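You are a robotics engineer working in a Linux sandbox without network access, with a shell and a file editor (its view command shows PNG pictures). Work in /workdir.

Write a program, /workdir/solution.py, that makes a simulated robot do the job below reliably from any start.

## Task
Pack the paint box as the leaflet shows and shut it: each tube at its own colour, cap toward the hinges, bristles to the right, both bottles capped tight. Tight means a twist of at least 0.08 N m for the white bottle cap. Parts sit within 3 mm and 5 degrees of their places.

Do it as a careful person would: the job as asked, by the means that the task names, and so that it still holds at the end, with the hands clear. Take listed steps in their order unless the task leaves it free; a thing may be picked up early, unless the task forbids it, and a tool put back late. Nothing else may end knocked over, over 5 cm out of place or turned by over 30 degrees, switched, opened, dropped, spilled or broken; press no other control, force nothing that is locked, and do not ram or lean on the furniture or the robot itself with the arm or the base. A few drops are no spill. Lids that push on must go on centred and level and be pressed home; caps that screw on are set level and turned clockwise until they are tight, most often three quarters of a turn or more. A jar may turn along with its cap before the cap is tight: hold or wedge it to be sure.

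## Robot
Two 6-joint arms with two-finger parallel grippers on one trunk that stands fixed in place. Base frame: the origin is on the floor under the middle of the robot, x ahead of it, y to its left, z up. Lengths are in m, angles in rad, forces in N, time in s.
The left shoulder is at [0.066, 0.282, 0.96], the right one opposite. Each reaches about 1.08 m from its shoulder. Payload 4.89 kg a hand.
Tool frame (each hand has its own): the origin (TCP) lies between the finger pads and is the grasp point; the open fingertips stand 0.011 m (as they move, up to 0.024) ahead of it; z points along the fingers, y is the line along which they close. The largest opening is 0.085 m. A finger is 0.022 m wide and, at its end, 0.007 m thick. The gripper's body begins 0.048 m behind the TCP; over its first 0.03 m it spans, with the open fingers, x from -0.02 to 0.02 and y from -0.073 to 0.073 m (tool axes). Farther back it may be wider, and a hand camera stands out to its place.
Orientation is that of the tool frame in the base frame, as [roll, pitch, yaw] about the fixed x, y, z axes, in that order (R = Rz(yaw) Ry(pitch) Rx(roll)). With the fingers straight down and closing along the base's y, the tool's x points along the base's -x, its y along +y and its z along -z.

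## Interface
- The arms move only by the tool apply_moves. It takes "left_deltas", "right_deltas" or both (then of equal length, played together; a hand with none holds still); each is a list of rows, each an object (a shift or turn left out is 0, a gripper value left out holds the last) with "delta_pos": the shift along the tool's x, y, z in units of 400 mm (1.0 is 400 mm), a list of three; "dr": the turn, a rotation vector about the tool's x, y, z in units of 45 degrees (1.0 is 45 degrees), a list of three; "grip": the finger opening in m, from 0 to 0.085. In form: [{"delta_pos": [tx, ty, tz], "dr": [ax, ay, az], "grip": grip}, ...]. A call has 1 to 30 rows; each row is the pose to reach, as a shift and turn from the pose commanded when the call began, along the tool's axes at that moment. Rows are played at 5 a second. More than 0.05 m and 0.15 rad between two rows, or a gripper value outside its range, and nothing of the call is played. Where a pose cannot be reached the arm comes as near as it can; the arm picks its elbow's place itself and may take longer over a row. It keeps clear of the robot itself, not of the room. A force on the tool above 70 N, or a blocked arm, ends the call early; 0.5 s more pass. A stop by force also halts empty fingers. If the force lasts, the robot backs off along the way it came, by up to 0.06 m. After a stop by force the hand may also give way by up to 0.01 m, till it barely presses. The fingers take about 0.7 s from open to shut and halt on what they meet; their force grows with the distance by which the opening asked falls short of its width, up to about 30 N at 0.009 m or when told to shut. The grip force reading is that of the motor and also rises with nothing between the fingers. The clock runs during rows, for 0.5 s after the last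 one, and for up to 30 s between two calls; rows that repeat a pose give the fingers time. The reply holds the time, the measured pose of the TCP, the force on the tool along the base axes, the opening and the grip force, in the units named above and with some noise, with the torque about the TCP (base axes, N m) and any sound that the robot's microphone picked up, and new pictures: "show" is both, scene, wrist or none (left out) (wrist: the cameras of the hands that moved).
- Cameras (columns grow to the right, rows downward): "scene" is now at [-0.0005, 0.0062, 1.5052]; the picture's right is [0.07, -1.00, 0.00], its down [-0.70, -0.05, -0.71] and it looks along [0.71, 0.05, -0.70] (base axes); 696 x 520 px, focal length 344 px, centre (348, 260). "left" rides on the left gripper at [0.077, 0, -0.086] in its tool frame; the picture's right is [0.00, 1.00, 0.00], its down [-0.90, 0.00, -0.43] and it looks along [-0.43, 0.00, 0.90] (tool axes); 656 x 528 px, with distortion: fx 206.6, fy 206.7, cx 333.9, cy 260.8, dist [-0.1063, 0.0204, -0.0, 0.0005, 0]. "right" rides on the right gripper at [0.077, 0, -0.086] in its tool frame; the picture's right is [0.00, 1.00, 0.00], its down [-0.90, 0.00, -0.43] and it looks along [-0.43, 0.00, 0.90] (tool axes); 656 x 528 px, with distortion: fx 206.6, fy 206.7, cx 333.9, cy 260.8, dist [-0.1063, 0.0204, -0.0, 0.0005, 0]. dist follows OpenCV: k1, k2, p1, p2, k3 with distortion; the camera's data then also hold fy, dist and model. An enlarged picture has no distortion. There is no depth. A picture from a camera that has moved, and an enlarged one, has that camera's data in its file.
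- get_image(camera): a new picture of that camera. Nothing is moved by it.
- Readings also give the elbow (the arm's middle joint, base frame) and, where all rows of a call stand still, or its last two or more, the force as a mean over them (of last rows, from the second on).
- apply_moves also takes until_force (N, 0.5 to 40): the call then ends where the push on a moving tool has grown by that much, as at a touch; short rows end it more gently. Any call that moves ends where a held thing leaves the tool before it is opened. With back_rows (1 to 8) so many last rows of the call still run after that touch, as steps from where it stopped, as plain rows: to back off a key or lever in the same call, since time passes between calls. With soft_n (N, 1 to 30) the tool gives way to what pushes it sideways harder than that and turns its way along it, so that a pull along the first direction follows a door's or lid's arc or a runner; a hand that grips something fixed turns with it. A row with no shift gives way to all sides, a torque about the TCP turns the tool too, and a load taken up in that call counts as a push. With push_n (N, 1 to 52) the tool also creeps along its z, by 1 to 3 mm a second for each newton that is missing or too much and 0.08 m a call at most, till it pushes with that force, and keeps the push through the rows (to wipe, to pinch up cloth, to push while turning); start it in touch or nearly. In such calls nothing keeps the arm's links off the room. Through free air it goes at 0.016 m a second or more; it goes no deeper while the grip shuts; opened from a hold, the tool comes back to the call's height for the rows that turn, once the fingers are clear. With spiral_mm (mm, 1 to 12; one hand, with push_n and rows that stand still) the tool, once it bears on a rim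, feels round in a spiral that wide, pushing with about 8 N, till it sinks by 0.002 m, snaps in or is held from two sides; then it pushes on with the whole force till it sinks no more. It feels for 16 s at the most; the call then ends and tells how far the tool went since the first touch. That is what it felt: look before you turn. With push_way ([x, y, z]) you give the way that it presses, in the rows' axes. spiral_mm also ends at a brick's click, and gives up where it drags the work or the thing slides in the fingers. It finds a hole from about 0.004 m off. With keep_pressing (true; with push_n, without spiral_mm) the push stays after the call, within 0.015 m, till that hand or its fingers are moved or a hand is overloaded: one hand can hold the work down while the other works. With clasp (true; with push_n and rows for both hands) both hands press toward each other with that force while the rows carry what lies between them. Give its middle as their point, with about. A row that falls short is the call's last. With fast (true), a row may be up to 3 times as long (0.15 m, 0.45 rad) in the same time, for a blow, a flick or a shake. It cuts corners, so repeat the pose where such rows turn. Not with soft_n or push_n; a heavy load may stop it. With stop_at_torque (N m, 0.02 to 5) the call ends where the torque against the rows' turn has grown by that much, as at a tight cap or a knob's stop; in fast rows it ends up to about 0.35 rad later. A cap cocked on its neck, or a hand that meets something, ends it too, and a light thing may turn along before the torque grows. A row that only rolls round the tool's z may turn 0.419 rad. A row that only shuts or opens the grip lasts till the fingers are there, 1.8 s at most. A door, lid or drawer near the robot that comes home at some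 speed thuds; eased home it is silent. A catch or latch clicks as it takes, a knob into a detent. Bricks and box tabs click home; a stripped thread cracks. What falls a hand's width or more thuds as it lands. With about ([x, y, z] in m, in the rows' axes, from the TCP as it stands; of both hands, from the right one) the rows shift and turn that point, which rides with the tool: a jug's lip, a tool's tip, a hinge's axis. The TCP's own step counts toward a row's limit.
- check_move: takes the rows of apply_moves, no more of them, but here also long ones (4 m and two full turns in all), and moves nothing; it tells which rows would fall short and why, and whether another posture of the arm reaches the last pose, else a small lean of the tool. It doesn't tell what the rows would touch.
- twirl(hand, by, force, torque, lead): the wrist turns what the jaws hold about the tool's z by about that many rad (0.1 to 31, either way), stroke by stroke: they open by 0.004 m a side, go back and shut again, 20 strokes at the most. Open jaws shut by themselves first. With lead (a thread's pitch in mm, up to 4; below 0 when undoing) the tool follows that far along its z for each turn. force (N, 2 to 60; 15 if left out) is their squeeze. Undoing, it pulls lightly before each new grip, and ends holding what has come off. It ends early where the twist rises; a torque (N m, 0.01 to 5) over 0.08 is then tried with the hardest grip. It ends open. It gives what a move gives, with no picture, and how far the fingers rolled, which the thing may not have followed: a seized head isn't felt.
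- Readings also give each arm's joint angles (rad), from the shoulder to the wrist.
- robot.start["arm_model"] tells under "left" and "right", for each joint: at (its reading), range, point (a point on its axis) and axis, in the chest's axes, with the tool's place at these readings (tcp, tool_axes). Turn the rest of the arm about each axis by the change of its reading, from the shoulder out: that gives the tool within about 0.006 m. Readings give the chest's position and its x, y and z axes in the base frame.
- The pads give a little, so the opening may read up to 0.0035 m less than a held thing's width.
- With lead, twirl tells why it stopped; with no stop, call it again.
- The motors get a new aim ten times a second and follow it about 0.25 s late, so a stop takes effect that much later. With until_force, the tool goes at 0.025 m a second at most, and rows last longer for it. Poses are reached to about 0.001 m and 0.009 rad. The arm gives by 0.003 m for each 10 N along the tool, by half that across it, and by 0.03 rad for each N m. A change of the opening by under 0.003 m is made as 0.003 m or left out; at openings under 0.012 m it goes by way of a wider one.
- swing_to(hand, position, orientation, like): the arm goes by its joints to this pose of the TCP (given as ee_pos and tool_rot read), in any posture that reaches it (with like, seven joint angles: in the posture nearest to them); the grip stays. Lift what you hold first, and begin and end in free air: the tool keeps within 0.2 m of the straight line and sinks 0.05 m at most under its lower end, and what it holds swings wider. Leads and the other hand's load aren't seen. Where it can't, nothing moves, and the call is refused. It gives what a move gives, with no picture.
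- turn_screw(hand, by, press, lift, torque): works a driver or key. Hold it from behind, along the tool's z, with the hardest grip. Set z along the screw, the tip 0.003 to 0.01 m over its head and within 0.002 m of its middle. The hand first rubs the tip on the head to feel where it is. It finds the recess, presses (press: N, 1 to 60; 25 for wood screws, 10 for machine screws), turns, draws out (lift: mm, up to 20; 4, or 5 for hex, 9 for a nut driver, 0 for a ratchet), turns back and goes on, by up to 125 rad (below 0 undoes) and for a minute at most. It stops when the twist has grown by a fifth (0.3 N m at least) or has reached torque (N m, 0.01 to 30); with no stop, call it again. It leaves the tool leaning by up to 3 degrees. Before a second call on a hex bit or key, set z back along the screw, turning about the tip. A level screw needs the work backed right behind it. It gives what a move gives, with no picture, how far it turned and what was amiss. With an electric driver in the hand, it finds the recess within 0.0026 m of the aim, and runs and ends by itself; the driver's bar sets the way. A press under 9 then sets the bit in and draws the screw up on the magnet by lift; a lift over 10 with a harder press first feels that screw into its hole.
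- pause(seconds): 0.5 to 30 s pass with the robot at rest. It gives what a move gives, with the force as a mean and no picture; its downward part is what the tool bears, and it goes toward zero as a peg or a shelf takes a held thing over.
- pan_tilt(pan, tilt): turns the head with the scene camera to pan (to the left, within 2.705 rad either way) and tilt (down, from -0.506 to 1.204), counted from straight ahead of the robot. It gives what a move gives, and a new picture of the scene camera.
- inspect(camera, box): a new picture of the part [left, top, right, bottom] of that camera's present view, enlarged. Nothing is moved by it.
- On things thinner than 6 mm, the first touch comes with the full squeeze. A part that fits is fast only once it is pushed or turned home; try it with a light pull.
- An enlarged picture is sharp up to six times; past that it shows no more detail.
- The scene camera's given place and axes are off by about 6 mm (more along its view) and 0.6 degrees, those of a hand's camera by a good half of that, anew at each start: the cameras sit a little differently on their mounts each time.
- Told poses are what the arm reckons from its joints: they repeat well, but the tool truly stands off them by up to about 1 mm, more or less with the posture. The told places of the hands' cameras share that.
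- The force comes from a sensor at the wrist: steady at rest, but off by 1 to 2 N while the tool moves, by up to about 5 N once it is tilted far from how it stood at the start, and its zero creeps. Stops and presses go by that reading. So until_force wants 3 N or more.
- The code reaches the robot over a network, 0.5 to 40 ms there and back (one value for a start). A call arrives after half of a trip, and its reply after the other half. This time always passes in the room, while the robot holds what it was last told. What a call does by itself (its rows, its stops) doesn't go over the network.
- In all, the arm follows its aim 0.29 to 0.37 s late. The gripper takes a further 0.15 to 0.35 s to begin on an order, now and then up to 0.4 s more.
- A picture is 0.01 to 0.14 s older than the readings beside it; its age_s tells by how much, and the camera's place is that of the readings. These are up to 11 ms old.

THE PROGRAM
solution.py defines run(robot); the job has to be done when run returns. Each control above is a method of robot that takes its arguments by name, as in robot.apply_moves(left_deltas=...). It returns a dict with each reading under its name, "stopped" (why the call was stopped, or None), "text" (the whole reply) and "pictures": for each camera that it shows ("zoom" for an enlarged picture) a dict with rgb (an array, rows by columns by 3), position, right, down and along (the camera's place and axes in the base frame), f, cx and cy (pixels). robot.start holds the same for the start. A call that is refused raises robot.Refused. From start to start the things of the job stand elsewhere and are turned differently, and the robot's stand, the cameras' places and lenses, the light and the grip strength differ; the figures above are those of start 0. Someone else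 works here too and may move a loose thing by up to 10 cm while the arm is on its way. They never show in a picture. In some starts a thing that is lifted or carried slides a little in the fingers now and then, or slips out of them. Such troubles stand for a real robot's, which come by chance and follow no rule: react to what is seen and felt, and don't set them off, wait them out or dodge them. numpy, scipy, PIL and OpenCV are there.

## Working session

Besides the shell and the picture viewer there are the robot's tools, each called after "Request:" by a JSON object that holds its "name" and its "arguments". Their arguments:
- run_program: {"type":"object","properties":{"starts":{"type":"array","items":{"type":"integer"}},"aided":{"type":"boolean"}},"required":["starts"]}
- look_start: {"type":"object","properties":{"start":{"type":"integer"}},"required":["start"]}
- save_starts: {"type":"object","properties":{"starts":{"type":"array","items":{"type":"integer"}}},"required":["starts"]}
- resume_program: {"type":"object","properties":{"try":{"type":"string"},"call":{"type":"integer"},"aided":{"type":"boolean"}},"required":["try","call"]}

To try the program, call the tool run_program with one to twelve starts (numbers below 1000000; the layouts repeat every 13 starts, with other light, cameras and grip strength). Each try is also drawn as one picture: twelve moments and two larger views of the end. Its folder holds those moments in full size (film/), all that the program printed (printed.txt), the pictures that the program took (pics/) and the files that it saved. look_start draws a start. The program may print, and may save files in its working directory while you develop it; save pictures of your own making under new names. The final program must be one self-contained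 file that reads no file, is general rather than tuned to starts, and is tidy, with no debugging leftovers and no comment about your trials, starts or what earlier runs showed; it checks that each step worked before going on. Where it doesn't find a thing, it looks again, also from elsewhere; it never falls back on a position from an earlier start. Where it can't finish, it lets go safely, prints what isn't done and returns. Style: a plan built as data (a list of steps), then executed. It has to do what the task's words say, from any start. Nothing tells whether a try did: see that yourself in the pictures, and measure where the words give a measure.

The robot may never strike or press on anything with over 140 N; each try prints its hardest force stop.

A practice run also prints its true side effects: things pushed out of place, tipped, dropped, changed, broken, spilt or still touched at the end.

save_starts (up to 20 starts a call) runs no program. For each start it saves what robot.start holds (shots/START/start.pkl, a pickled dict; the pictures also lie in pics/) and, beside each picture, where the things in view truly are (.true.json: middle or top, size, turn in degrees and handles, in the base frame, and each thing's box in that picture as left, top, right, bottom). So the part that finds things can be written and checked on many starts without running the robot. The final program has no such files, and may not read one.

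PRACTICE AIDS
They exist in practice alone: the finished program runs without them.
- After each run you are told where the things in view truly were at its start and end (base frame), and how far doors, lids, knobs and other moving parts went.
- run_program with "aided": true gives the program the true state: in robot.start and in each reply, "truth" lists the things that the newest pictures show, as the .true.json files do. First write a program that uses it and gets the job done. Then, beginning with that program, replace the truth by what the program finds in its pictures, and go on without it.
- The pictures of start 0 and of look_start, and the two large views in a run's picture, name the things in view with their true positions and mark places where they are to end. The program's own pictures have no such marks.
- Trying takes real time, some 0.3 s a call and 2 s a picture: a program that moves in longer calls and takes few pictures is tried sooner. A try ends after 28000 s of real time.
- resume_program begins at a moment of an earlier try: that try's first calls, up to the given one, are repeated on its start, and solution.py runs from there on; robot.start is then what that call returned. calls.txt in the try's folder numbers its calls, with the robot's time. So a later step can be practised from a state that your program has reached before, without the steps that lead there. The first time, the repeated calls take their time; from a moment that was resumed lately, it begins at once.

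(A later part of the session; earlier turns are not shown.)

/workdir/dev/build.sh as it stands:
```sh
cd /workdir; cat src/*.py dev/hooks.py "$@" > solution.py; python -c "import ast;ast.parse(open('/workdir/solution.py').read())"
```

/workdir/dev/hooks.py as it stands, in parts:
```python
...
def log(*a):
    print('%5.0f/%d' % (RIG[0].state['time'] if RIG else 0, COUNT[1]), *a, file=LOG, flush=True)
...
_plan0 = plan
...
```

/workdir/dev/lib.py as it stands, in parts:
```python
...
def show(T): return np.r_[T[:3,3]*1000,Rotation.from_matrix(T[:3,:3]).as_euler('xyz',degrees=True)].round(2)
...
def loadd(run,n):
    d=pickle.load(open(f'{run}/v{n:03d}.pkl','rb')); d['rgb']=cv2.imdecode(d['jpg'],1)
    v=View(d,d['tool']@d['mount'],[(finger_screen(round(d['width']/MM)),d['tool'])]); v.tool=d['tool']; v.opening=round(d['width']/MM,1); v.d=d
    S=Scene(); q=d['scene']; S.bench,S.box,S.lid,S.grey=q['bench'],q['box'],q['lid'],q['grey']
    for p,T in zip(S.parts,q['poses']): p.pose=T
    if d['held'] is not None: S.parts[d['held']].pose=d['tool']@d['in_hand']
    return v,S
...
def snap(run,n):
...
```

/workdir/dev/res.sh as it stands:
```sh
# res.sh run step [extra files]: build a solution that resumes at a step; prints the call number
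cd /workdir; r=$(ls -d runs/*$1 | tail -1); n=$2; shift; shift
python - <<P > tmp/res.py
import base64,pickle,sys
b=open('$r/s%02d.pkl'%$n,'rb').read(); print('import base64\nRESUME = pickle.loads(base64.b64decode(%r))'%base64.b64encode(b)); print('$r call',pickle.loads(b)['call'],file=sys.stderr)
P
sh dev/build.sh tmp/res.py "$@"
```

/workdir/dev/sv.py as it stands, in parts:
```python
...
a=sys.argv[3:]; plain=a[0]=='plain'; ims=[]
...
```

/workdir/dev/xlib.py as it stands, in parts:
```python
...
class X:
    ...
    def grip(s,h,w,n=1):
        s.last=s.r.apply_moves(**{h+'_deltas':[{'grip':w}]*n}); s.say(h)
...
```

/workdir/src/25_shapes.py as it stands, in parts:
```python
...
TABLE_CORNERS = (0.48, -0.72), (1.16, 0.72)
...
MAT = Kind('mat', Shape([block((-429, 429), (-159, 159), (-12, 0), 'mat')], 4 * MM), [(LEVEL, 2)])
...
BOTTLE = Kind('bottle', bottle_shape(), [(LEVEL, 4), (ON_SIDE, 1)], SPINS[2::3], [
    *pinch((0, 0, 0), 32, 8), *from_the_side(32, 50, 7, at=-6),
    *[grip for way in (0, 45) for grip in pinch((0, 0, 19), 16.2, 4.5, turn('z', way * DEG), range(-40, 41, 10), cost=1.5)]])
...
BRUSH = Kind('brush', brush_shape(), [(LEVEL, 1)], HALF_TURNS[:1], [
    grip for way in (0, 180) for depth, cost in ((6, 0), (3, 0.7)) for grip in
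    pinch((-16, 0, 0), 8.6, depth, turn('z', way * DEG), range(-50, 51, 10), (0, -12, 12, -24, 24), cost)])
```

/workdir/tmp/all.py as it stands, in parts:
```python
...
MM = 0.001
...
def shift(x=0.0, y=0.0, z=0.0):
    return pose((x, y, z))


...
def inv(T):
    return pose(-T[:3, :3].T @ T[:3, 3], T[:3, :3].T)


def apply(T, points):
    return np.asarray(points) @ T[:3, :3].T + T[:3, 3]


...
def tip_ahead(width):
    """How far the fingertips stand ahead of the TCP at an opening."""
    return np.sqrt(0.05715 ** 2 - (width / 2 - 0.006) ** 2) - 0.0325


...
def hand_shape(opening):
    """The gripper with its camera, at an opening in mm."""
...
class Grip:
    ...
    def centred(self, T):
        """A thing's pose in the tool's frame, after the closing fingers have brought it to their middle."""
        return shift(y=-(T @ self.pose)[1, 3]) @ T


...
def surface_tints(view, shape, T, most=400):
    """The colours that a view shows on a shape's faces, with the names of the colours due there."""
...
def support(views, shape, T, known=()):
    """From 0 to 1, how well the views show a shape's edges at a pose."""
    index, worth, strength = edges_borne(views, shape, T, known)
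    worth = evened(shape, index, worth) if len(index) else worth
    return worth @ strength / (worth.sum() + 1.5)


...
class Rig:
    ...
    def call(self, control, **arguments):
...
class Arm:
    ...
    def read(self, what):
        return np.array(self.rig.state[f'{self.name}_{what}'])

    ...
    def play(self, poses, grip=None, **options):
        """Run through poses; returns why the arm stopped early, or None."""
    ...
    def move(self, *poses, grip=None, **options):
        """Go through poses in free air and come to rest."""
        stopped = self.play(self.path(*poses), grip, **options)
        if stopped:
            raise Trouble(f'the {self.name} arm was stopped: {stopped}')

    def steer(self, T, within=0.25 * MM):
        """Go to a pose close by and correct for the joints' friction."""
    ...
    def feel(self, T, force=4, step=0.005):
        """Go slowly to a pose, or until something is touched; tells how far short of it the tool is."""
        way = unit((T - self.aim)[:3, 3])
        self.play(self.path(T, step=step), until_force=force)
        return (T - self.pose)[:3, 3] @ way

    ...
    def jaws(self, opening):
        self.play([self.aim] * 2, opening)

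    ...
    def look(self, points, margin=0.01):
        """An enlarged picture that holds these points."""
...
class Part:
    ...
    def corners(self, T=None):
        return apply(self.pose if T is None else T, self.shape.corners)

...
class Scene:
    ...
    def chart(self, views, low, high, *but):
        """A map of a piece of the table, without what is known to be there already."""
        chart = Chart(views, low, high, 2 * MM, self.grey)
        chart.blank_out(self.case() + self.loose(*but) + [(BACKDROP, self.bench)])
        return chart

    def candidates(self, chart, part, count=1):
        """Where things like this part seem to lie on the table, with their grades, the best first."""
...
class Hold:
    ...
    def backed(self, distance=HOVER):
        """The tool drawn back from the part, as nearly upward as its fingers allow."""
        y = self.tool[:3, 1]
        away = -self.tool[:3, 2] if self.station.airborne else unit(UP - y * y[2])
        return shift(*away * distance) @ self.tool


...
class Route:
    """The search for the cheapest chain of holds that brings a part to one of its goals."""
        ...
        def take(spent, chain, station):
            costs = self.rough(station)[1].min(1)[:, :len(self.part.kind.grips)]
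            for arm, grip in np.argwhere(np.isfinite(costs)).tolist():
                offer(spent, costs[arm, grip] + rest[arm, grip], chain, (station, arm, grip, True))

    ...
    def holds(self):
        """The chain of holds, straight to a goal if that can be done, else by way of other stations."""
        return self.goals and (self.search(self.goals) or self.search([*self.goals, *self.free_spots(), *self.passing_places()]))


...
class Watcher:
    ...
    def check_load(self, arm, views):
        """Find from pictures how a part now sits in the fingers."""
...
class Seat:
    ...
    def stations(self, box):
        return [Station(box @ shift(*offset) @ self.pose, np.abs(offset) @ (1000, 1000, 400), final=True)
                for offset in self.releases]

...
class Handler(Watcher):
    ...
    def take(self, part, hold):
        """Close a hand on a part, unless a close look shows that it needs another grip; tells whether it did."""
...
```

Request:
{"name": "resume_program", "arguments": {"try": "028_start43", "call": 12, "aided": true}}

```text
start 43: the program ran to its end; ended at 240 s after 203 calls; force stops 0; side effects: paints white broken; paints crimson broken; picture: runs/029_start43/film.png
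truly, at the start (base frame, m): walnut paint box middle [0.829, 0.116, 0.771], turned -92.0 degrees; small white paint tube middle [0.9, 0.451, 0.758], turned -87.0 degrees; small yellow paint tube middle [0.758, 0.395, 0.758], turned -87.0 degrees; small ochre paint tube middle [0.896, 0.329, 0.758], turned -92.0 degrees; small orange paint tube middle [0.762, 0.517, 0.758], turned -97.0 degrees; small crimson paint tube middle [0.898, 0.39, 0.758], turned -97.0 degrees; small violet paint tube middle [0.756, 0.334, 0.758], turned -97.0 degrees; small blue paint tube middle [0.76, 0.456, 0.758], turned -92.0 degrees; small umber paint tube middle [0.902, 0.512, 0.758], turned -92.0 degrees; tube keeper bar middle [0.67, 0.103, 0.759], turned 81.0 degrees; box divider middle [0.896, -0.281, 0.767], turned -92.0 degrees; box dipper middle [0.61, -0.232, 0.755], turned 35.0 degrees; square medium bottle middle [0.927, -0.102, 0.777], turned -92.0 degrees; square medium bottle middle [0.924, -0.18, 0.777], turned 17.0 degrees; short black brush middle [0.689, -0.184, 0.768], turned -92.0 degrees; short black brush middle [0.729, -0.186, 0.768], turned -92.0 degrees
truly, at the end (base frame, m): walnut paint box middle [0.829, 0.116, 0.771], turned -92.0 degrees; small white paint tube middle [0.9, 0.451, 0.758], turned -87.0 degrees; small yellow paint tube middle [0.758, 0.395, 0.758], turned -86.0 degrees; small ochre paint tube middle [0.896, 0.329, 0.758], turned -92.0 degrees; small orange paint tube middle [0.762, 0.517, 0.758], turned -96.0 degrees; small crimson paint tube middle [0.898, 0.39, 0.758], turned -97.0 degrees; small violet paint tube middle [0.757, 0.334, 0.758], turned -96.0 degrees; small blue paint tube middle [0.76, 0.456, 0.758], turned -92.0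 degrees; small umber paint tube middle [0.902, 0.513, 0.758], turned -91.0 degrees; tube keeper bar middle [0.67, 0.103, 0.759], turned 81.0 degrees; box divider middle [0.896, -0.281, 0.767], turned -92.0 degrees; box dipper middle [0.61, -0.232, 0.755], turned 35.0 degrees; square medium bottle middle [0.927, -0.102, 0.777], turned -92.0 degrees; square medium bottle middle [0.924, -0.18, 0.777], turned 17.0 degrees; short black brush middle [0.689, -0.184, 0.768], turned -92.0 degrees; short black brush middle [0.729, -0.186, 0.768], turned -92.0 degrees
```

```bash
cd /workdir && grep -v "settled\|route\|err\|feel" runs/029_start43/log.txt | cut -c1-330
```

```text
    0/12 {'stopped': None, 'text': 'every row is in reach', 'every row is in reach': '', 'truth': [{'name': 'walnut paint box', 'centre': [0.829, 0.116, 0.771], 'size': [0.32, 0.204, 0.038], 'yaw': -92.0, 'tilt': 0, 'foot_top_z': [0.752, 0.79]}, {'name': 'small white paint tube', 'centre': [0.9, 0.451, 0.758], 'size': [0.029, 0.
   34/24 white move 19.5 19.2/32.2 (1.5s) | 20.1/0.0
   35/25   jaws 33.5 -> 33.9 0.0 [-0.3 -0.6  0.1]
   47/35 yellow move 19 21.3/6.6 (1.6s) | 21.3/6.0
   50/38 yellow move 19 21.3/7.3 (1.6s) | 21.3/7.6
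   55/41 yellow move 19 21.3/7.0 (1.6s) | 21.3/7.5
   58/44 yellow move 19 21.3/7.3 (1.6s) | 21.3/7.4
   63/47 yellow move 19 21.3/7.3 (1.6s) | 21.3/7.5
   67/50 yellow move 19 21.3/7.5 (1.5s) | 21.3/7.9
   68/51    up 21.3/6.9
   71/53    again 21.3/7.5
   72/54   jaws 33.5 -> 33.6 0.1 [-0.2 -0.8  0.1]
   88/67 ochre still 19.5 20.1/5.0 (2.1s) | 20.1/0.7
   89/68   jaws 33.5 -> 33.9 0.0 [ 0.  -0.3  0.8]
  104/80 orange move 18 20.4/12.5 (1.6s) | 20.4/12.0
  108/83 orange move 18 20.4/8.4 (1.6s) | 20.4/8.7
  112/86 orange move 18 20.4/7.7 (1.6s) | 20.4/7.4
  116/89 orange move 18 20.4/10.4 (1.5s) | 20.4/10.3
  120/92 orange move 18 20.4/8.0 (1.6s) | 20.4/8.0
  124/95 orange move 18 20.4/10.5 (1.6s) | 20.4/10.2
  125/96    up 20.4/9.8
  128/98    again 20.4/10.7
  129/99   jaws 33.5 -> 33.6 0.1 [ 0.  -0.6  0.1]
  141/108    > apply_moves stopped in row 6 (left hand): the held thing left the tool; the commanded pose is now the measured one
  142/109 crimson move2 19.5 19.2/0.0 (2.5s) | 19.2/0.1
  143/110   jaws 33.5 -> 33.9 0.0 [ 0.2 -0.3  0.4]
  155/120 violet ramp 19.5 21.3/9.1 (1.7s) | 21.3/9.0
  159/123 violet ramp 19.5 21.3/5.9 (1.7s) | 21.3/5.3
  164/126 violet ramp 19.5 21.3/9.2 (1.9s) | 21.3/8.8
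  168/129 violet ramp 19.5 21.3/5.3 (1.7s) | 21.3/5.4
  172/132 violet ramp 19.5 21.3/8.5 (1.9s) | 21.3/8.6
  176/135 violet ramp 19.5 21.3/8.7 (1.7s) | 21.3/8.5
  177/136    up 21.3/8.8
  180/138    again 21.3/8.6
  181/139   jaws 33.5 -> 33.6 0.1 [ 0.2 -0.8  0. ]
  193/149 blue force 19.5 20.4/21.8 (1.6s) | 19.5/20.4
  196/152 blue force 19.5 19.2/1.2 (1.6s) | 19.2/0.7
  198/153   jaws 33.5 -> 33.3 0.1 [ 0.  -0.8  0. ]
  210/163 umber still 20.3 21.6/2.4 (1.3s) | 21.6/3.5
  214/166 umber still 20.3 21.6/3.2 (1.3s) | 21.6/3.7
  217/169 umber still 20.3 21.6/3.5 (1.3s) | 21.6/4.0
  221/172 umber still 20.3 21.3/3.9 (1.3s) | 21.3/3.9
  225/175 umber still 20.3 21.3/3.6 (1.2s) | 21.3/3.6
  229/178 umber still 20.3 21.3/4.0 (1.3s) | 21.3/3.1
  230/179    up 21.3/3.6
  232/181    again 21.3/2.7
  234/182   jaws 33.5 -> 33.9 0.1 [-0.2 -0.8  0.6]
  240/185   jaws 85.0 -> 85.2 0.0 [-0.2 -0.7 -0.7]
```

```bash
cd /workdir && for r in runs/01[789]* runs/02[012]*; do echo -n "$(basename $r) "; awk '/== step/{s=$4} /left the tool/ && s>=2 && s<=9 {printf "LEFT "} /jaws/{ a=$3; w=$5; f=$6; if ($2!="jaws") {a=$4; w=$6; f=$7}; if (s>=2 && s<=9 && f+0>1.0) printf "%s>%s/%.0f ", a,w,f }' $r/log.txt; echo; done; grep -n "def close_on" -B3 -A3 runs/022_start29/solution.py; grep -n "squeeze" runs/022_start29/solution.py | head
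```

```text
017_start0 17.0>21.1/9 17.0>20.7/11 17.0>21.1/9 17.0>21.1/9 17.0>21.1/9 17.0>20.7/9 17.0>20.7/8 17.0>20.7/9 
017_start4 17.0>20.8/10 17.0>20.8/8 17.0>21.2/10 17.0>20.8/10 17.0>21.2/10 17.0>21.2/10 17.0>21.2/9 17.0>20.8/9 
017_start5 17.0>20.0/12 17.0>19.7/9 17.0>19.7/10 17.0>20.0/12 17.0>19.7/10 17.0>20.0/10 17.0>19.1/9 17.0>20.0/11 
017_start6 17.0>20.0/12 17.0>20.4/14 17.0>20.7/14 17.0>20.4/12 17.0>20.4/13 17.0>20.7/15 17.0>20.4/14 17.0>20.0/10 17.0>20.4/12 
018_start1 17.0>20.0/12 17.0>20.8/14 17.0>20.3/14 17.0>20.0/13 17.0>20.0/12 17.0>20.3/14 17.0>20.0/10 
018_start11 
018_start7 17.0>20.7/11 17.0>21.3/12 17.0>21.3/11 17.0>20.7/11 17.0>20.7/11 17.0>20.7/11 17.0>20.7/11 17.0>20.7/11 
018_start8 
019_start1 17.0>20.0/12 17.0>20.8/14 17.0>20.3/14 17.0>20.0/13 17.0>20.0/13 17.0>20.3/13 17.0>19.5/12 
019_start12 
019_start3 17.0>20.4/10 17.0>20.4/12 17.0>20.4/12 17.0>19.9/10 17.0>20.4/9 17.0>19.9/9 17.0>20.4/10 17.0>19.9/11 
019_start8 17.0>20.5/15 17.0>20.2/13 17.0>20.5/15 17.0>20.5/14 17.0>20.2/13 17.0>20.5/15 17.0>20.5/14 17.0>20.2/12 
020_start1 17.0>20.8/15 17.0>20.3/14 
021_start16 17.0>20.7/12 17.0>21.3/14 17.0>21.3/14 17.0>20.7/12 17.0>20.7/11 17.0>19.9/11 17.0>20.7/13 17.0>20.7/11 
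021_start21 17.0>21.3/12 17.0>20.9/12 17.0>21.3/12 17.0>21.3/11 17.0>21.3/10 17.0>21.3/11 17.0>21.3/12 17.0>21.3/11 17.0>20.9/10 
021_start24 
021_start25 17.0>19.9/9 17.0>19.9/10 
022_start26 17.0>20.7/14 17.0>20.4/13 17.0>20.4/12 17.0>20.7/12 17.0>20.7/12 17.0>20.4/13 17.0>20.4/10 17.0>20.4/14 
022_start29 17.0>19.3/9 17.0>19.3/10 17.0>19.3/12 LEFT 17.0>25.6/2 
022_start37 17.0>19.8/10 17.0>20.5/12 17.0>20.5/12 17.0>19.8/10 17.0>19.8/12 17.0>19.8/9 17.0>19.8/9 17.0>19.8/11 
022_start38 17.0>19.9/10 17.0>20.4/9 17.0>19.9/9 17.0>20.4/8 17.0>19.9/9 17.0>19.5/8 17.0>20.4/8 17.0>20.4/8 
359:    def __init__(self, name, shape, lies, twins=(), grips=(), squeeze=9 * MM):
360:        self.name, self.shape, self.grips, self.squeeze = name, shape, grips, squeeze
390:    squeeze=4.5 * MM)
1642:        arm.jaws(hold.grip.width - part.kind.squeeze)
```

```bash
cd /workdir && cat > tmp/x.py <<'E'
def _exp(pk):
    S = pk.scene
    for k, (name, part) in enumerate(S.tubes.items()):
        if name == 'umber': continue
        hold = Route(S, pk.rig.arms, part, _plan0(S)[2 + k][3].stations(S.box)).holds()[0]
        pk.grasp = lambda *a: None
        pk.take(part, hold); arm = hold.arm
        arm.steer(hold.backed(0.028), 0.7 * MM); arm.feel(hold.tool, 5); T = arm.aim; out = []
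        P = apply(inv(arm.pose) @ part.pose, part.shape.points); P = P[(np.abs(P[:, 0]) < .011) & (P[:, 2] < tip_ahead(.0215))]; w = np.ptp(P[:, 1])
        for sq in (0.2, 0.4, 0.6, 0.8, 1.0, 1.1, 1.2, 1.3, 1.4, 1.5, 1.6, 1.7, 1.8, 1.9, 2.0):
            arm.play([T], 33.5 * MM); t = pk.rig.state['time']
            arm.play([T] * 2, w - sq * MM); out.append('%.1f:%.1f/%.1f' % (sq, arm.width * 1000, arm.squeeze)); t = pk.rig.state['time'] - t
            pk.rig.call('pause', seconds=0.5); out[-1] += '/%.1f' % arm.squeeze
            if sq == (0.4, 0.6, 0.8)[k % 3]:
                arm.in_hand = hold.grip.centred(inv(arm.pose) @ part.pose); arm.held = part; arm.held_width = arm.width; P0 = part.pose
                try:
                    arm.move(shift(z=0.05) @ T); arm.move(shift(0, -0.15, 0.1) @ T); arm.move(shift(z=0.05) @ T); part.pose = arm.pose @ arm.in_hand
                    pk.check_load(arm, [arm.look(part.corners()), arm.other.look(part.corners(), 0.08)]); log('   carried at', sq, arm.squeeze)
                except Trouble: pass
                arm.move(shift(z=0.01) @ T); arm.feel(T); arm.held = None; part.pose = P0
            if t > 1.9 or sq > 1.1 and arm.squeeze < 1: break
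        log(name, '%.2f' % (w * 1000), *out)
        arm.jaws(hold.opening); arm.move(hold.backed())
def plan(scene): return [('x', _exp)]
E
sh dev/res.sh 028_start40 2 tmp/x.py; head -4 runs/028_start40/log.txt
```

```text
    0/0 == step 0 find the box and the parts
   16/12   box v6 True [-1.1  8.5 -0.4 -0.  -0.   0.2]
   16/12   found v6 missing ['bottle', 'brush', 'brush']
   16/12 == step 1 turn the box to face the robotruns/028_start40 call 12
```

Request:
{"name": "resume_program", "arguments": {"try": "028_start40", "call": 12, "aided": true}}

```text
start 40: the program ran to its end; ended at 393 s after 299 calls; force stops 0; side effects: paints white broken; paints yellow broken; paints ochre broken; paints orange broken; paints violet broken; paints blue broken; picture: runs/030_start40/film.png
truly, at the start (base frame, m): walnut paint box middle [0.822, 0.012, 0.771], turned -91.0 degrees; small white paint tube middle [0.891, 0.347, 0.758], turned -86.0 degrees; small yellow paint tube middle [0.75, 0.29, 0.758], turned -86.0 degrees; small ochre paint tube middle [0.888, 0.225, 0.758], turned -91.0 degrees; small orange paint tube middle [0.753, 0.412, 0.758], turned -96.0 degrees; small crimson paint tube middle [0.89, 0.286, 0.758], turned -96.0 degrees; small violet paint tube middle [0.748, 0.229, 0.758], turned -96.0 degrees; small blue paint tube middle [0.751, 0.351, 0.758], turned -91.0 degrees; small umber paint tube middle [0.909, 0.46, 0.746], turned 105.0 degrees; tube keeper bar middle [0.663, 0.101, 0.759], turned -93.0 degrees; box divider middle [0.893, -0.385, 0.767], turned -91.0 degrees; box dipper middle [0.936, -0.472, 0.755], turned 53.0 degrees; square medium bottle middle [0.902, -0.219, 0.777], turned -121.0 degrees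; square medium bottle middle [0.91, -0.324, 0.777], turned -166.0 degrees; short black brush middle [0.685, -0.29, 0.768], turned -91.0 degrees; short black brush middle [0.725, -0.291, 0.768], turned -91.0 degrees
truly, at the end (base frame, m): walnut paint box middle [0.83, -0.009, 0.771], turned -97.0 degrees; small white paint tube middle [0.891, 0.347, 0.758], turned -86.0 degrees; small yellow paint tube middle [0.75, 0.29, 0.758], turned -86.0 degrees; small ochre paint tube middle [0.888, 0.225, 0.758], turned -92.0 degrees; small orange paint tube middle [0.751, 0.411, 0.758], turned -97.0 degrees; small crimson paint tube middle [0.89, 0.287, 0.758], turned -96.0 degrees; small violet paint tube middle [0.748, 0.229, 0.758], turned -96.0 degrees; small blue paint tube middle [0.751, 0.351, 0.758], turned -91.0 degrees; small umber paint tube middle [0.909, 0.46, 0.746], turned 105.0 degrees; tube keeper bar middle [0.663, 0.101, 0.759], turned -93.0 degrees; box divider middle [0.893, -0.385, 0.767], turned -91.0 degrees; box dipper middle [0.936, -0.472, 0.755], turned 53.0 degrees; square medium bottle middle [0.902, -0.219, 0.777], turned -121.0 degrees; square medium bottle middle [0.91, -0.324, 0.777], turned -166.0 degrees; short black brush middle [0.685, -0.29, 0.768], turned -91.0 degrees; short black brush middle [0.725, -0.291, 0.768], turned -91.0 degrees
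```

```bash
cd /workdir && grep -v "settled\|route\|  err\|feel\|jaws" runs/030_start40/log.txt | cut -c1-330
```

```text
   40/30 TROUBLE the white tube is not seen in the fingers [81, 77] [16, 22]
   71/53 white 21.50 0.2:21.6/0.7/0.6 0.4:21.6/0.3/0.0 0.6:21.6/2.2/1.7 0.8:21.6/2.3/2.2 1.0:21.6/2.6/2.3 1.1:21.6/2.6/2.6 1.2:21.6/2.2/2.8 1.3:21.6/2.6/2.2 1.4:26.8/0.1/0.0
   98/77   load v8 [73, 73] [-0.1  0.1  0.5  0.  -0.  -0.2] err [-0.1  0.5 -0.4]
   98/77    carried at 0.6 1.5
  120/93    > apply_moves stopped in row 2 (left hand): the held thing left the tool; the commanded pose is now the measured one
  121/94 yellow 21.50 0.2:21.6/0.3/0.3 0.4:21.6/0.2/0.1 0.6:21.6/1.6/1.9 0.8:21.6/2.6/2.2 1.0:21.6/2.1/2.4 1.1:21.6/2.6/2.6 1.2:21.6/2.0/2.4 1.3:22.9/1.1/0.1
  150/119   load v12 [72, 76] [ 0.1  0.1  0.7 -0.1 -0.  -0.1] err [0.4 0.7 0.2]
  150/119    carried at 0.8 2.1
  171/135    > apply_moves stopped in row 2 (left hand): the held thing left the tool; the commanded pose is now the measured one
  172/136 ochre 21.40 0.2:21.1/0.7/1.0 0.4:21.6/0.1/0.8 0.6:21.1/2.2/1.9 0.8:21.1/2.4/2.2 1.0:21.1/2.6/2.2 1.1:21.1/2.0/2.3 1.2:21.1/2.5/2.7 1.3:21.1/2.7/2.5 1.4:19.6/0.1/0.0
  193/155   load v16 [26, 70] [ -5.3   0.   16.5  -0.3 -48.4   0.2] err [ 1.3  0.4 -2.2]
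  193/155    carried at 0.4 1.3
  197/157    > apply_moves stopped in row 3 (left hand): touch
  231/183    > apply_moves stopped in row 2 (left hand): the held thing left the tool; the commanded pose is now the measured one
  232/184 orange 21.30 0.2:21.6/0.1/0.0 0.4:21.1/1.4/2.2 0.6:21.1/0.5/0.1 0.8:20.9/1.4/1.5 1.0:21.1/0.5/0.5 1.1:20.9/2.2/2.0 1.2:20.9/2.3/2.5 1.3:20.9/2.4/1.9 1.4:20.9/1.6/2.2 1.5:20.9/2.5/2.5 1.6:21.1/0.3/0.2
  262/209   load v20 [72, 72] [-0.2 -0.2  0.4 -0.   0.  -0.2] err [ 0.5 -0.3 -0.8]
  262/209    carried at 0.6 1.9
  277/220 crimson 21.10 0.2:21.1/0.7/0.3 0.4:21.1/0.2/0.5 0.6:21.1/0.5/1.6 0.8:21.1/2.5/1.5 1.0:21.1/2.2/2.1 1.1:21.1/2.6/2.5
  306/245   load v24 [69, 71] [-0.1 -0.1  0.3  0.   0.  -0.3] err [ 0.7 -0.4 -0.6]
  306/245    carried at 0.8 1.4
  332/264    > apply_moves stopped in row 2 (left hand): the held thing left the tool; the commanded pose is now the measured one
  333/265 violet 21.30 0.2:21.1/0.8/0.4 0.4:21.1/0.2/0.4 0.6:21.1/0.0/0.1 0.8:21.1/1.7/2.4 1.0:21.1/2.4/2.5 1.1:21.1/2.9/2.2 1.2:21.1/2.1/2.5 1.3:21.1/2.6/2.1 1.4:21.1/2.3/2.0 1.5:28.8/0.2/0.1
  354/284 TROUBLE the blue tube is not seen in the fingers [79, 73] [24, 24]
  384/306    > apply_moves stopped in row 2 (left hand): the held thing left the tool; the commanded pose is now the measured one
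  385/307 blue 21.10 0.2:21.1/0.8/0.3 0.4:21.1/0.3/0.4 0.6:20.9/1.9/2.0 0.8:21.1/0.5/0.4 1.0:20.9/2.1/1.9 1.1:20.9/2.5/2.6 1.2:20.9/2.4/2.4 1.3:20.9/2.4/2.3 1.4:29.3/0.2/0.2
```

```bash
cd /workdir && grep -n "== step 10" -A75 runs/028_start29/log.txt | grep -v "  err\|jaws\|box v\|load v" | cut -c1-230; grep -n "== step 17" -A22 runs/028_start29/log.txt | cut -c1-200; grep -n "== step 20" -A40 runs/028_start29/log.txt | cut -c1-230
```

```text
125:  278/198 == step 10 lay the keeper bar over the tubes
126-  278/198 route keeper bar 3s 
127-  278/198 TROUBLE there is no way to move the keeper bar [80, 82] [63, 82]
129-  291/205   find_near v65 keeper bar [46, 48, 48, 51] [665.6  10.3 759.    0.    0.   91.7] err [ 0.6 -0.7  0. ]
130-  291/205 route keeper bar 0s l(0.66,0.04) y-88 l0/-0 o12 c0.3 | l(0.83,0.05) y-88 l-0/-0 o6 c0.8
131-  305/209   settled v67 keeper bar [57, 60, 57] [ 0.2 -0.5 -0.2 -0.   0.  -0.1]
133-  310/212   feel 0.1 [ 0.6 -0.3  0.1] [-0.1 -0.1  0.4]
135-  313/214 route keeper bar 0s l(0.83,0.05) y-89 l0/-0 o6 c0.8
140-  327/225   feel 0.8 [ 0.  -0.2  0.8] [ 0.  -0.1  0.1]
143-  330/228 seated keeper bar True [58] [-0.4  0.  -1.4  0.1 -1.6  0.3] err [ 0.7 -0.1 -1.3]
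144-  330/228 == step 11 slide the divider in
145-  330/228 route divider 0s r(0.90,-0.38) y2 l0/-0 o12 c0.0 | r(0.76,0.00) y2 l0/-0 o6 c0.0
147-  340/234   settled v74 divider [67, 67, 67] [ 0.5 -0.7  0.1  0.  -0.5 -0.2]
149-  344/236   feel 0.4 [0.3 0.4 0.4] [-0.4 -0.1  0.5]
151-  346/238 route divider 0s r(0.76,0.00) y2 l-0/0 o6 c0.0
156-  364/249   feel -0.2 [-0.4 -0.1 -0.2] [-0.2  0.   1.7]
160-  370/256   settled v81 divider [68, 56, 62] [ 0.1  0.7 -0.  -0.5 -0.3 -0.1]
162-  370/256 seated divider False [62] [ 0.   3.7  0.4  0.  -0.  -0.1] err [ 3.9  0.2 -1.5]
163-  370/256 route divider 0s l(0.76,0.00) y1 l-0/-0 o12 c0.0 | l(0.76,0.00) y1 l0/0 o6 c0.0
166-  380/262   settled v83 divider [71, 63, 62] [ 0.   0.  -0.  -0.   0.   0.2]
168-  387/267   feel -0.1 [-0.6 -0.4 -0.1] [-0.1 -0.1  0.6]
170-  390/269 route divider 0s l(0.76,0.00) y2 l-0/0 o6 c0.0
173-  391/272 route divider 0s l(0.76,0.00) y2 l0/-1 o6 c0.0
178-  408/283   feel 1.4 [-0.9 -0.3  1.4] [ 0.3 -3.2  1.7]
181-  411/286 seated divider True [75] [-0.2 -0.2  0.3  0.   0.1 -0.2] err [1.2 0.1 0.1]
182-  411/286 == step 12 stand the dipper in its socket
183-  411/286 route dipper 3s 
184-  411/286 TROUBLE there is no way to move the dipper [62, 75] [58, 75]
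187-  430/295   find_near v93 dipper [38, 38, 38, 43] [ 709.8 -285.8  786.9   88.4   90.     0. ] err [ 97.8 -23.8  30.9]
188-  430/295 route dipper 0s r(0.71,-0.31) y92 l50/1 o12 c1.9 | r(0.76,-0.03) y-58 l34/21 o6 c1.2
189-  464/299   settled v95 dipper [12, 20, 18] [  0.1 -11.3  -2.4 179.9  -0.   -0. ]
190-  464/299 TROUBLE the dipper is not where it was [20, 18] [20, 18]
193-  484/311   found v99 ('dipper', [612.0, -262.0, 756.0])
194-  484/311 route dipper 0s r(0.59,-0.26) y1 l0/-40 o12 c1.1 | r(0.77,-0.04) y-58 l43/26 o6 c1.8
195-  505/315   settled v101 dipper [64, 77, 69] [ 0.6  0.  -0.3  0.1 -0.  -0. ]
197-  511/318   feel -0.0 [ 0.1  0.2 -0. ] [-1.   0.9  0.8]
199-  514/320 route dipper 0s r(0.77,-0.04) y-59 l43/26 o6 c1.8
287:  785/457 == step 17 lay a brush in the racks
288-  785/457 route brush 0s r(0.69,-0.28) y-89 l0/-12 o12 c0.7 | r(0.78,0.10) y-89 l0/-12 o6 c0.7
289-  791/461   settled v142 brush [76, 76, 72] [ 0.4  0.5  0.2 -0.   0.   0.1]
290-  791/461     err [-0.   0.5 -1.6]
291-  795/463   feel 0.0 [ 0.8 -0.1  0.2] [-0.1  0.4  0. ]
292-  796/464   jaws -0.4 -> 8.8 41.9 [-0.8  0.1  0.1]
293-  798/465 route brush 0s r(0.78,0.10) y-88 l1/-12 o6 c0.4
294-  801/467   box v143 True [ 0.3 -0.5 -1.   0.  -0.  -0.2]
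295-  801/468   load v144 [68, 68] [-0.5  0.3 -0.4  0.   0.  -0.1] err [ 1.  -0.7 -1.3]
296-  803/470   box v145 True [ 0.2 -0.   0.   0.   0.  -0. ]
297-  803/471   load v146 [65, 68] [ 0.1 -0.1 -0.2  0.   0.   0.1] err [ 0.9 -0.2 -1.9]
298-  811/476   feel 0.2 [0.1 0.4 0.2] [-0.2 -0.3 -0.3]
299-  812/477   jaws 14.8 -> 15.1 0.1 [-0.3 -0.3 -0.3]
300-  814/479   box v147 True [-0.2  0.3 -0.1  0.  -0.   0. ]
301-  814/479 seated brush True [82] [-0.2  0.  -1.6  0.4 -0.3 -0.2] err [ 1.2 -0.2 -3. ]
302-  814/479 == step 18 lay a brush in the racks
303-  814/479 route brush 0s r(0.77,-0.27) y-88 l0/-0 o12 c0.3 | r(0.76,0.10) y-89 l-0/-0 o6 c0.6
304-  819/483   settled v149 brush [72, 73, 73] [ 0.8 -0.  -1.1  0.   0.6 -0.2]
305-  819/483     err [39.6  1.2 -2.1]
306-  824/486   feel -0.4 [-0.1  0.3 -0.4] [ 0.3 -0.6 -0.1]
307-  826/487   jaws -0.4 -> 8.5 41.6 [ 0.1 -1.4  0.2]
308-  827/488 route brush 0s r(0.76,0.10) y-89 l-0/0 o6 c0.6
309-  831/490   box v150 True [ 0.  -0.1  0.4 -0.   0.   0.1]
337:  895/538 == step 20 shut the lid
338-  901/540   jaws 85.0 -> 85.1 0.1 [-0.1  1.2 -1.2]
339-  909/545   feel 0.9 [ 0.  -0.1  1.2] [-1.   0.9  3.5]
340-  912/546   jaws 34.0 -> 40.0 41.5 [-2.7  3.3  6.3]
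341-  918/547    > apply_moves heard: thud | stopped in row 30 (left hand): the held thing left the tool; the commanded pose is now the measured one
342-  918/547 TROUBLE apply_moves was refused: row 1 steps farther than a row can; nothing moved [59, 53] [63, 53]
343-  928/555   feel 0.1 [0.3 0.3 0.5] [0.3 0.9 0.5]
344-  930/556   jaws 34.0 -> 33.7 0.1 [0.3 0.8 0.5]
345-  931/557   jaws 60.0 -> 59.6 0.0 [0.3 0.6 1. ]
346-  940/566   feel 0.6 [-0.4  0.5  0.5] [0.3 0.8 1. ]
347-  942/567   jaws 34.0 -> 33.7 0.1 [0.2 1.  0.9]
348-  943/568   jaws 60.0 -> 59.6 0.0 [0.3 0.8 0.9]
349-  946/571 TROUBLE the lid is not shut [59, 53] [63, 53]
350-  951/573   jaws 85.0 -> 85.1 0.0 [0.4 0.3 0.1]
```

```bash
cd /workdir && cat src/35_search.py
```

```text
# ---------------------------------------------------------------------------------- finding things

PAINTS = {'white': (0.42, 0.03, 0.02), 'yellow': (0.05, 0.17, 1.14), 'ochre': (0, 0.28, 0.5),
          'orange': (-0.24, 0.76, 0.48), 'crimson': (-0.34, 0.78, -0.1), 'violet': (-0.36, 0.34, -0.55),
          'blue': (-0.5, -0.42, -0.48), 'umber': (-0.55, 0.25, 0.16)}
TINTS = {**PAINTS, 'mat': (-0.1, 0, 0), 'label': (0.1, 0.06, 0.07), 'black': (-1.0, 0.04, 0.01),
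         'amber': (-0.75, 0.49, 0.53), 'beech': (-0.15, 0.23, 0.28), 'walnut': (-0.65, 0.27, 0.17),
         'bristle': (0.05, 0.14, 0.2), 'steel': (-0.2, 0.06, 0.08)}
EITHER = {'paint': list(PAINTS), 'mirror': ['steel', 'beech']}
MAT_GREY = np.float32([4.98, 0.02, 0.06])
SHADOWS = np.float32([(0, 0, 0), (-0.45, 0.03, 0.03), (-0.85, 0.08, 0.08)])


def likeness(seen, colour):
    """From 0 to 1, how well tints (counted from the mat's grey) agree with a named colour."""
    if colour in EITHER:
        return np.max([likeness(seen, name) for name in EITHER[colour]], axis=0)
    due = np.float32(TINTS[colour])
    slack = np.r_[0.55 if colour in ('steel', 'label', 'beech') else 0.4, 0.07 + 0.3 * np.abs(due[1:])].astype(np.float32)
    return 1 / (1 + 0.5 * np.sum(((seen - due) / slack) ** 2, axis=-1) ** 2 / 2)


def grade(views, shape, T, grey, paint='paint', known=()):
    """From 0 to 1, how well the views bear out a shape at a pose: by its edges, and by its colours."""
    agreement = {}
    for view in views:
        seen, names = surface_tints(view, shape, T)
        shadows = SHADOWS if gap(view.camera, T)[0] < 0.24 else SHADOWS[:1]
        for name in set(names) - {'any'}:
            alike = likeness(seen[names == name] - grey - shadows[:, None], paint if name == 'paint' else name)
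            agreement.setdefault(name, []).extend(alike.max(0))
    if not agreement:
        return 0.0
    colour = np.average([np.mean(a) for a in agreement.values()], weights=[len(a) ** 0.5 for a in agreement.values()])
    return support(views, shape, T, known) * min(1.0, colour / 0.7)


@functools.lru_cache(maxsize=None)
def stencil(kind, lie):
    """What a thing shows from above: edge points with their directions, and face points with their colours."""
    T = kind.lies[lie][0]
    blank = {'rgb': np.zeros((500, 500, 3), np.uint8), 'f': 240 * 3 / kind.radius, 'cx': 250, 'cy': 250}
    view = View(blank, pose((0, 0, 3)) @ turn('x', np.pi))
    index, _, normals, _ = outline(view, kind.shape, T)
    edges, angles = apply(T, kind.shape.points[index]), np.arctan2(-normals[:, 1], normals[:, 0])
    rays = view.rays(np.mgrid[0:500:4, 0:500:4].reshape(2, -1).T)
    reach, which, _ = kind.shape.cast(apply(inv(T), view.camera[:3, 3]), rays @ T[:3, :3])
    names = np.array([solid.colour for solid in kind.shape.solids] + ['any'])[which]
    faces = []
    for name in sorted(set(names) - {'any'}):
        points = view.camera[:3, 3] + rays[names == name] * reach[names == name, None]
        faces += [(points[i], name) for i in np.linspace(0, len(points) - 1, 16).astype(int)[2:-2]]
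    groups = [np.flatnonzero((np.cos(2 * angles) > 0) == way) for way in (True, False)]
    share = (110 if kind is BOX else 44) / sum(len(group) ** 0.5 for group in groups)
    chosen = np.concatenate([group[scattered(edges[group], share * len(group) ** 0.5)] for group in groups])
    return edges[chosen], angles[chosen], faces


def scattered(points, count):
    """The indices of so many points that lie far apart."""
    chosen, nearest = [], np.full(len(points), np.inf)
    while len(chosen) < min(count, len(points)):
        chosen.append(int(nearest.argmax()))
        nearest = np.minimum(nearest, np.linalg.norm(points - points[chosen[-1]], axis=1))
    return chosen


class Chart:
    """Views laid flat over a part of the table, as maps of their edges and colours at any height."""

    def __init__(self, views, low, high, cell, grey, level=MAT_TOP + 3 * MM):
        self.views, self.low, self.cell, self.grey, self.level = views, np.array(low), cell, grey, level
        self.size = np.ceil((np.array(high) - low) / cell).astype(int)
        self.flats, self.maps = [self.flatten(view) for view in views], {}

    def flatten(self, view):
        cells = np.mgrid[:2 * self.size[0], :2 * self.size[1]].transpose(1, 2, 0)
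        points = np.dstack([self.low + cells * self.cell / 2, np.full(cells.shape[:2], self.level)])
        pixels = view.project(points)
        blur = 0.2 * self.cell * view.f / (view.camera[2, 3] - self.level)
        tones = sample(cv2.GaussianBlur(2 * view.tones - view.tones.mean(2, keepdims=True), (0, 0), blur), pixels)
        dx, dy = (cv2.Sobel(tones, -1, *order, scale=1 / 8) for order in ((0, 1), (1, 0)))
        xx, xy, yy = (np.sum(a * b, axis=2) for a, b in ((dx, dx), (dx, dy), (dy, dy)))
        slopes = [np.sqrt(np.maximum(xx * c * c + 2 * xy * c * s + yy * s * s, 0))
                  for c, s in np.float32([(np.cos(a), np.sin(a)) for a in np.arange(8) * np.pi / 8])]
        layers = {'tints': sample(view.tints, pixels) - self.grey, 'pixels': pixels,
                  'seen': view.inside(pixels, 1) * sample(view.uncovered(view.screens), pixels)}
        crest, square = xx + yy, np.ones((3, 3))
        crest = crest > 0.7 * cv2.dilate(crest, square)
        for way in range(8):
            clear = crest * np.maximum(slopes[way] - 1.3 * slopes[way - 4], 0) ** 2
            layers[way] = cv2.blur(cv2.dilate(clear / (clear + 0.12), square), (3, 3))
        return layers

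    def blank_out(self, things):
        """Leave out of later searches what these shapes cover."""
        for view, layers in zip(self.views, self.flats):
            layers['seen'] *= sample(view.uncovered(things), layers['pixels'])
        self.maps = {}

    def map(self, what, height):
        """How strongly each cell shows an edge in one of eight directions, or a named colour, as 0 to 255."""
        step = round((height - self.level) / (2 * self.cell))
        if (what, step) not in self.maps:
            total, seen = 0, 0
            for view, layers in zip(self.views, self.flats):
                if what not in layers:
                    layers[what] = likeness(layers['tints'], what)
                above = view.camera[2, 3] - self.level
                scale = above / (above - step * 2 * self.cell)
                foot = (view.camera[:2, 3] - self.low) * 2 / self.cell * (1 - scale)
                warp = np.array([[2 * scale, 0, foot[1]], [0, 2 * scale, foot[0]]])
                strength, inside = (cv2.warpAffine(layers[name], warp, self.size[::-1], flags=cv2.WARP_INVERSE_MAP | 1)
                                    for name in (what, 'seen'))
                total, seen = total + strength * inside, seen + inside
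            self.maps[what, step] = np.uint16(255 * total / np.maximum(seen, 1))
        return self.maps[what, step]

    def gather(self, marks, T):
        """For each cell, the mean of the maps under a thing's marks if it stood there."""
        total = np.zeros(self.size, np.uint16)
        points = apply(T, [point for point, _ in marks])
        for (i, j), height, (_, what) in zip(np.round(points[:, :2] / self.cell).astype(int), points[:, 2], marks):
            rows, columns = self.size - (abs(i), abs(j))
            if rows > 0 and columns > 0:
                total[max(-i, 0):, max(-j, 0):][:rows, :columns] += self.map(what, height)[max(i, 0):, max(j, 0):][:rows, :columns]
        return total * np.float32(1 / 255 / len(marks))

    def search(self, kind, height, most, allowed=None):
        """The likeliest poses of a kind of thing that stands on a level at that height, with their scores.

        allowed tells for an array of places whether the thing's middle may be there.
        """
        found, places = [], self.low + self.cell * np.mgrid[:self.size[0], :self.size[1]].transpose(1, 2, 0)
        for lie, (resting, fold) in enumerate(kind.lies):
            edges, angles, faces = stencil(kind, lie)
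            count = int(np.ceil(2 * np.pi / fold * kind.radius / (1.5 * self.cell))) if fold else 1
            best, yaws = np.zeros(self.size, np.float32), np.zeros(self.size, np.float32)
            for yaw in np.arange(count) * 2 * np.pi / max(fold, 1) / count:
                T = shift(z=height) @ turn('z', yaw)
                ways = np.round((angles + yaw) / (np.pi / 8)).astype(int) % 8
                score = self.gather(list(zip(edges, ways.tolist())), T) * self.gather(faces, T)
                np.putmask(yaws, score > best, yaw)
                np.maximum(best, score, out=best)
            if allowed:
                best *= allowed(places)
            peaks = np.argwhere((best == cv2.dilate(best, np.ones((15, 15)))) & (best > 0.03))
            found += [(best[i, j], pose((*places[i, j], height)) @ turn('z', yaws[i, j]) @ resting)
                      for i, j in peaks[np.argsort(-best[tuple(peaks.T)])[:most]]]
        return sorted(found, key=lambda pair: -pair[0])


def name_paints(seen, paints):
    """Which of the paints each of these tints is, no paint twice."""
    distances = np.linalg.norm((np.array(seen)[:, None] - [PAINTS[paint] for paint in paints]) * (0.4, 1, 1), axis=2)
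    return [paints[index] for index in linear_sum_assignment(distances ** 2)[1]]
```

```bash
cd /workdir && cat dev/sv.py; python dev/sv.py 2 1 plain 40:1 2 4 5; ls runs/028_start40/v00*
```

```text
# sv.py cols scale [plain] run:n ...
exec(open('dev/lib.py').read())
a=sys.argv[3:]; plain=a[0]=='plain'; ims=[]
for q in a[plain:]:
    if ':' in q: r,q=q.split(':'); run=sorted(glob.glob('runs/%s*_start%s'%tuple(r.split('/')) if '/' in r else 'runs/*_start'+r))[-1]
    v,S=loadd(run,int(q)); im=v.rgb[::-1,::-1,::-1].copy() if plain or S.box is None else draw(v,S.case()+S.loose()).copy()
    cv2.putText(im,'%s v%s'%(run[5:],q),(3,20),0,0.7,(0,255,255),2); ims.append(im)
mont(ims,int(sys.argv[1]),float(sys.argv[2]))
runs/028_start40/v001.pkl
runs/028_start40/v002.pkl
runs/028_start40/v003.pkl
runs/028_start40/v004.pkl
runs/028_start40/v005.pkl
runs/028_start40/v006.pkl
runs/028_start40/v007.pkl
runs/028_start40/v008.pkl
runs/028_start40/v009.pkl
```

```bash
cd /workdir && python dev/sv.py 2 1 plain 028/40:1 2 4 5; cat > tmp/t.py <<'E'
exec(open('dev/lib.py').read())
def resurvey(run,ns=(1,2,4,5)):
    pk=snap(run,1); S=pk.scene; V=[]
    for n in ns:
        v,_=loadd('runs/'+run,n); a=pk.rig.left if v.d['arm']=='left' else pk.rig.right; v.camera=v.tool@a.mount; v.screens.append((hand_shape(round(v.d['other'][1]/MM)),v.d['other'][0])); V.append(v)
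    return pk,S,V
if __name__=='__main__':
  pk,S,V=resurvey('028_start40'); print(S.grey)
  for p in S.parts: print(p.name,p.pose is not None and show(p.pose))
  for v in V:
    seen=surface_tints(v,MAT.shape,S.bench)[0]; print(np.median(seen,axis=0),np.percentile(seen[:,0],(10,90)))
  for p in S.bottles+S.brushes+S.caps+[S.bar,S.divider,S.dipper]: p.pose=None
  ch=S.chart(V,*TABLE_CORNERS)
  for k in (BOTTLE,BRUSH):
    for m,T in S.candidates(ch,Part(k),3)[:6]: print(k.name,round(m,2),round(support(V,k.shape,T),2),show(T))
E
python tmp/t.py
```

```text
[ 5.   -0.04  0.05]
white tube [891.66 347.2  758.63   7.9    0.   -86.25]
yellow tube [750.38 289.59 758.63   7.9    0.   -86.66]
ochre tube [888.28 225.16 758.63   7.9    0.   -91.95]
orange tube [753.35 411.69 756.43   6.8   -1.65 -96.33]
crimson tube [889.53 286.05 758.63   7.9    0.   -96.63]
violet tube [748.73 228.5  758.63   7.9    0.   -96.6 ]
blue tube [751.71 350.69 758.63   7.9    0.   -91.47]
umber tube [901.63 446.43 758.63   7.9    0.   106.37]
bottle [ 901.45 -219.61  777.      0.      0.     58.74]
bottle False
brush [ 764.43 -312.25  746.92    0.     -0.9   -94.91]
brush False
brush False
cap [ 813.64 -214.2   759.1     0.      0.    -91.37]
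cap [1150.14  302.14  752.5   106.32   90.      0.  ]
keeper bar [662.71 102.8  750.55   3.6   -1.17  87.16]
divider [ 720.13 -327.63  755.      0.      0.    173.06]
dipper [ 689.15  423.03  768.   -178.99   90.      0.  ]
[4.73 0.15 0.18] [4.29 4.98]
[4.84 0.01 0.07] [4.34 5.  ]
[4.7  0.32 0.21] [4.06 5.01]
[4.79 0.23 0.18] [3.76 4.99]
bottle 0.4 0.69 [ 901.36 -219.59  777.      0.      0.     58.57]
bottle 0.15 0.22 [ 573.8  -249.37  765.      0.      0.     -0.3 ]
bottle 0.13 0.41 [ 915.06 -322.56  765.      0.      0.     13.82]
bottle 0.13 0.17 [ 573.81 -205.43  765.      0.      0.      0.06]
bottle 0.07 0.25 [ 890.05 -375.85  756.05   97.57   90.      0.  ]
bottle 0.07 0.13 [ 571.97 -296.33  765.      0.      0.     79.81]
brush 0.25 0.44 [ 764.35 -312.22  747.      0.     -0.92  -94.85]
brush 0.15 0.29 [ 767.43 -229.38  756.3     0.      0.     88.88]
brush 0.15 0.33 [ 729.06 -294.79  744.3     0.      0.    -85.98]
brush 0.14 0.35 [ 684.38 -319.38  744.3     0.      0.    -91.5 ]
brush 0.1 0.31 [670.42 266.09 767.43   0.     0.   -91.19]
brush 0.1 0.33 [670.48 312.11 754.22  -0.     1.39 -91.04]<sys>:0: UserWarning: Gimbal lock detected. Setting third angle to zero since it is not possible to uniquely determine all angles.
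```

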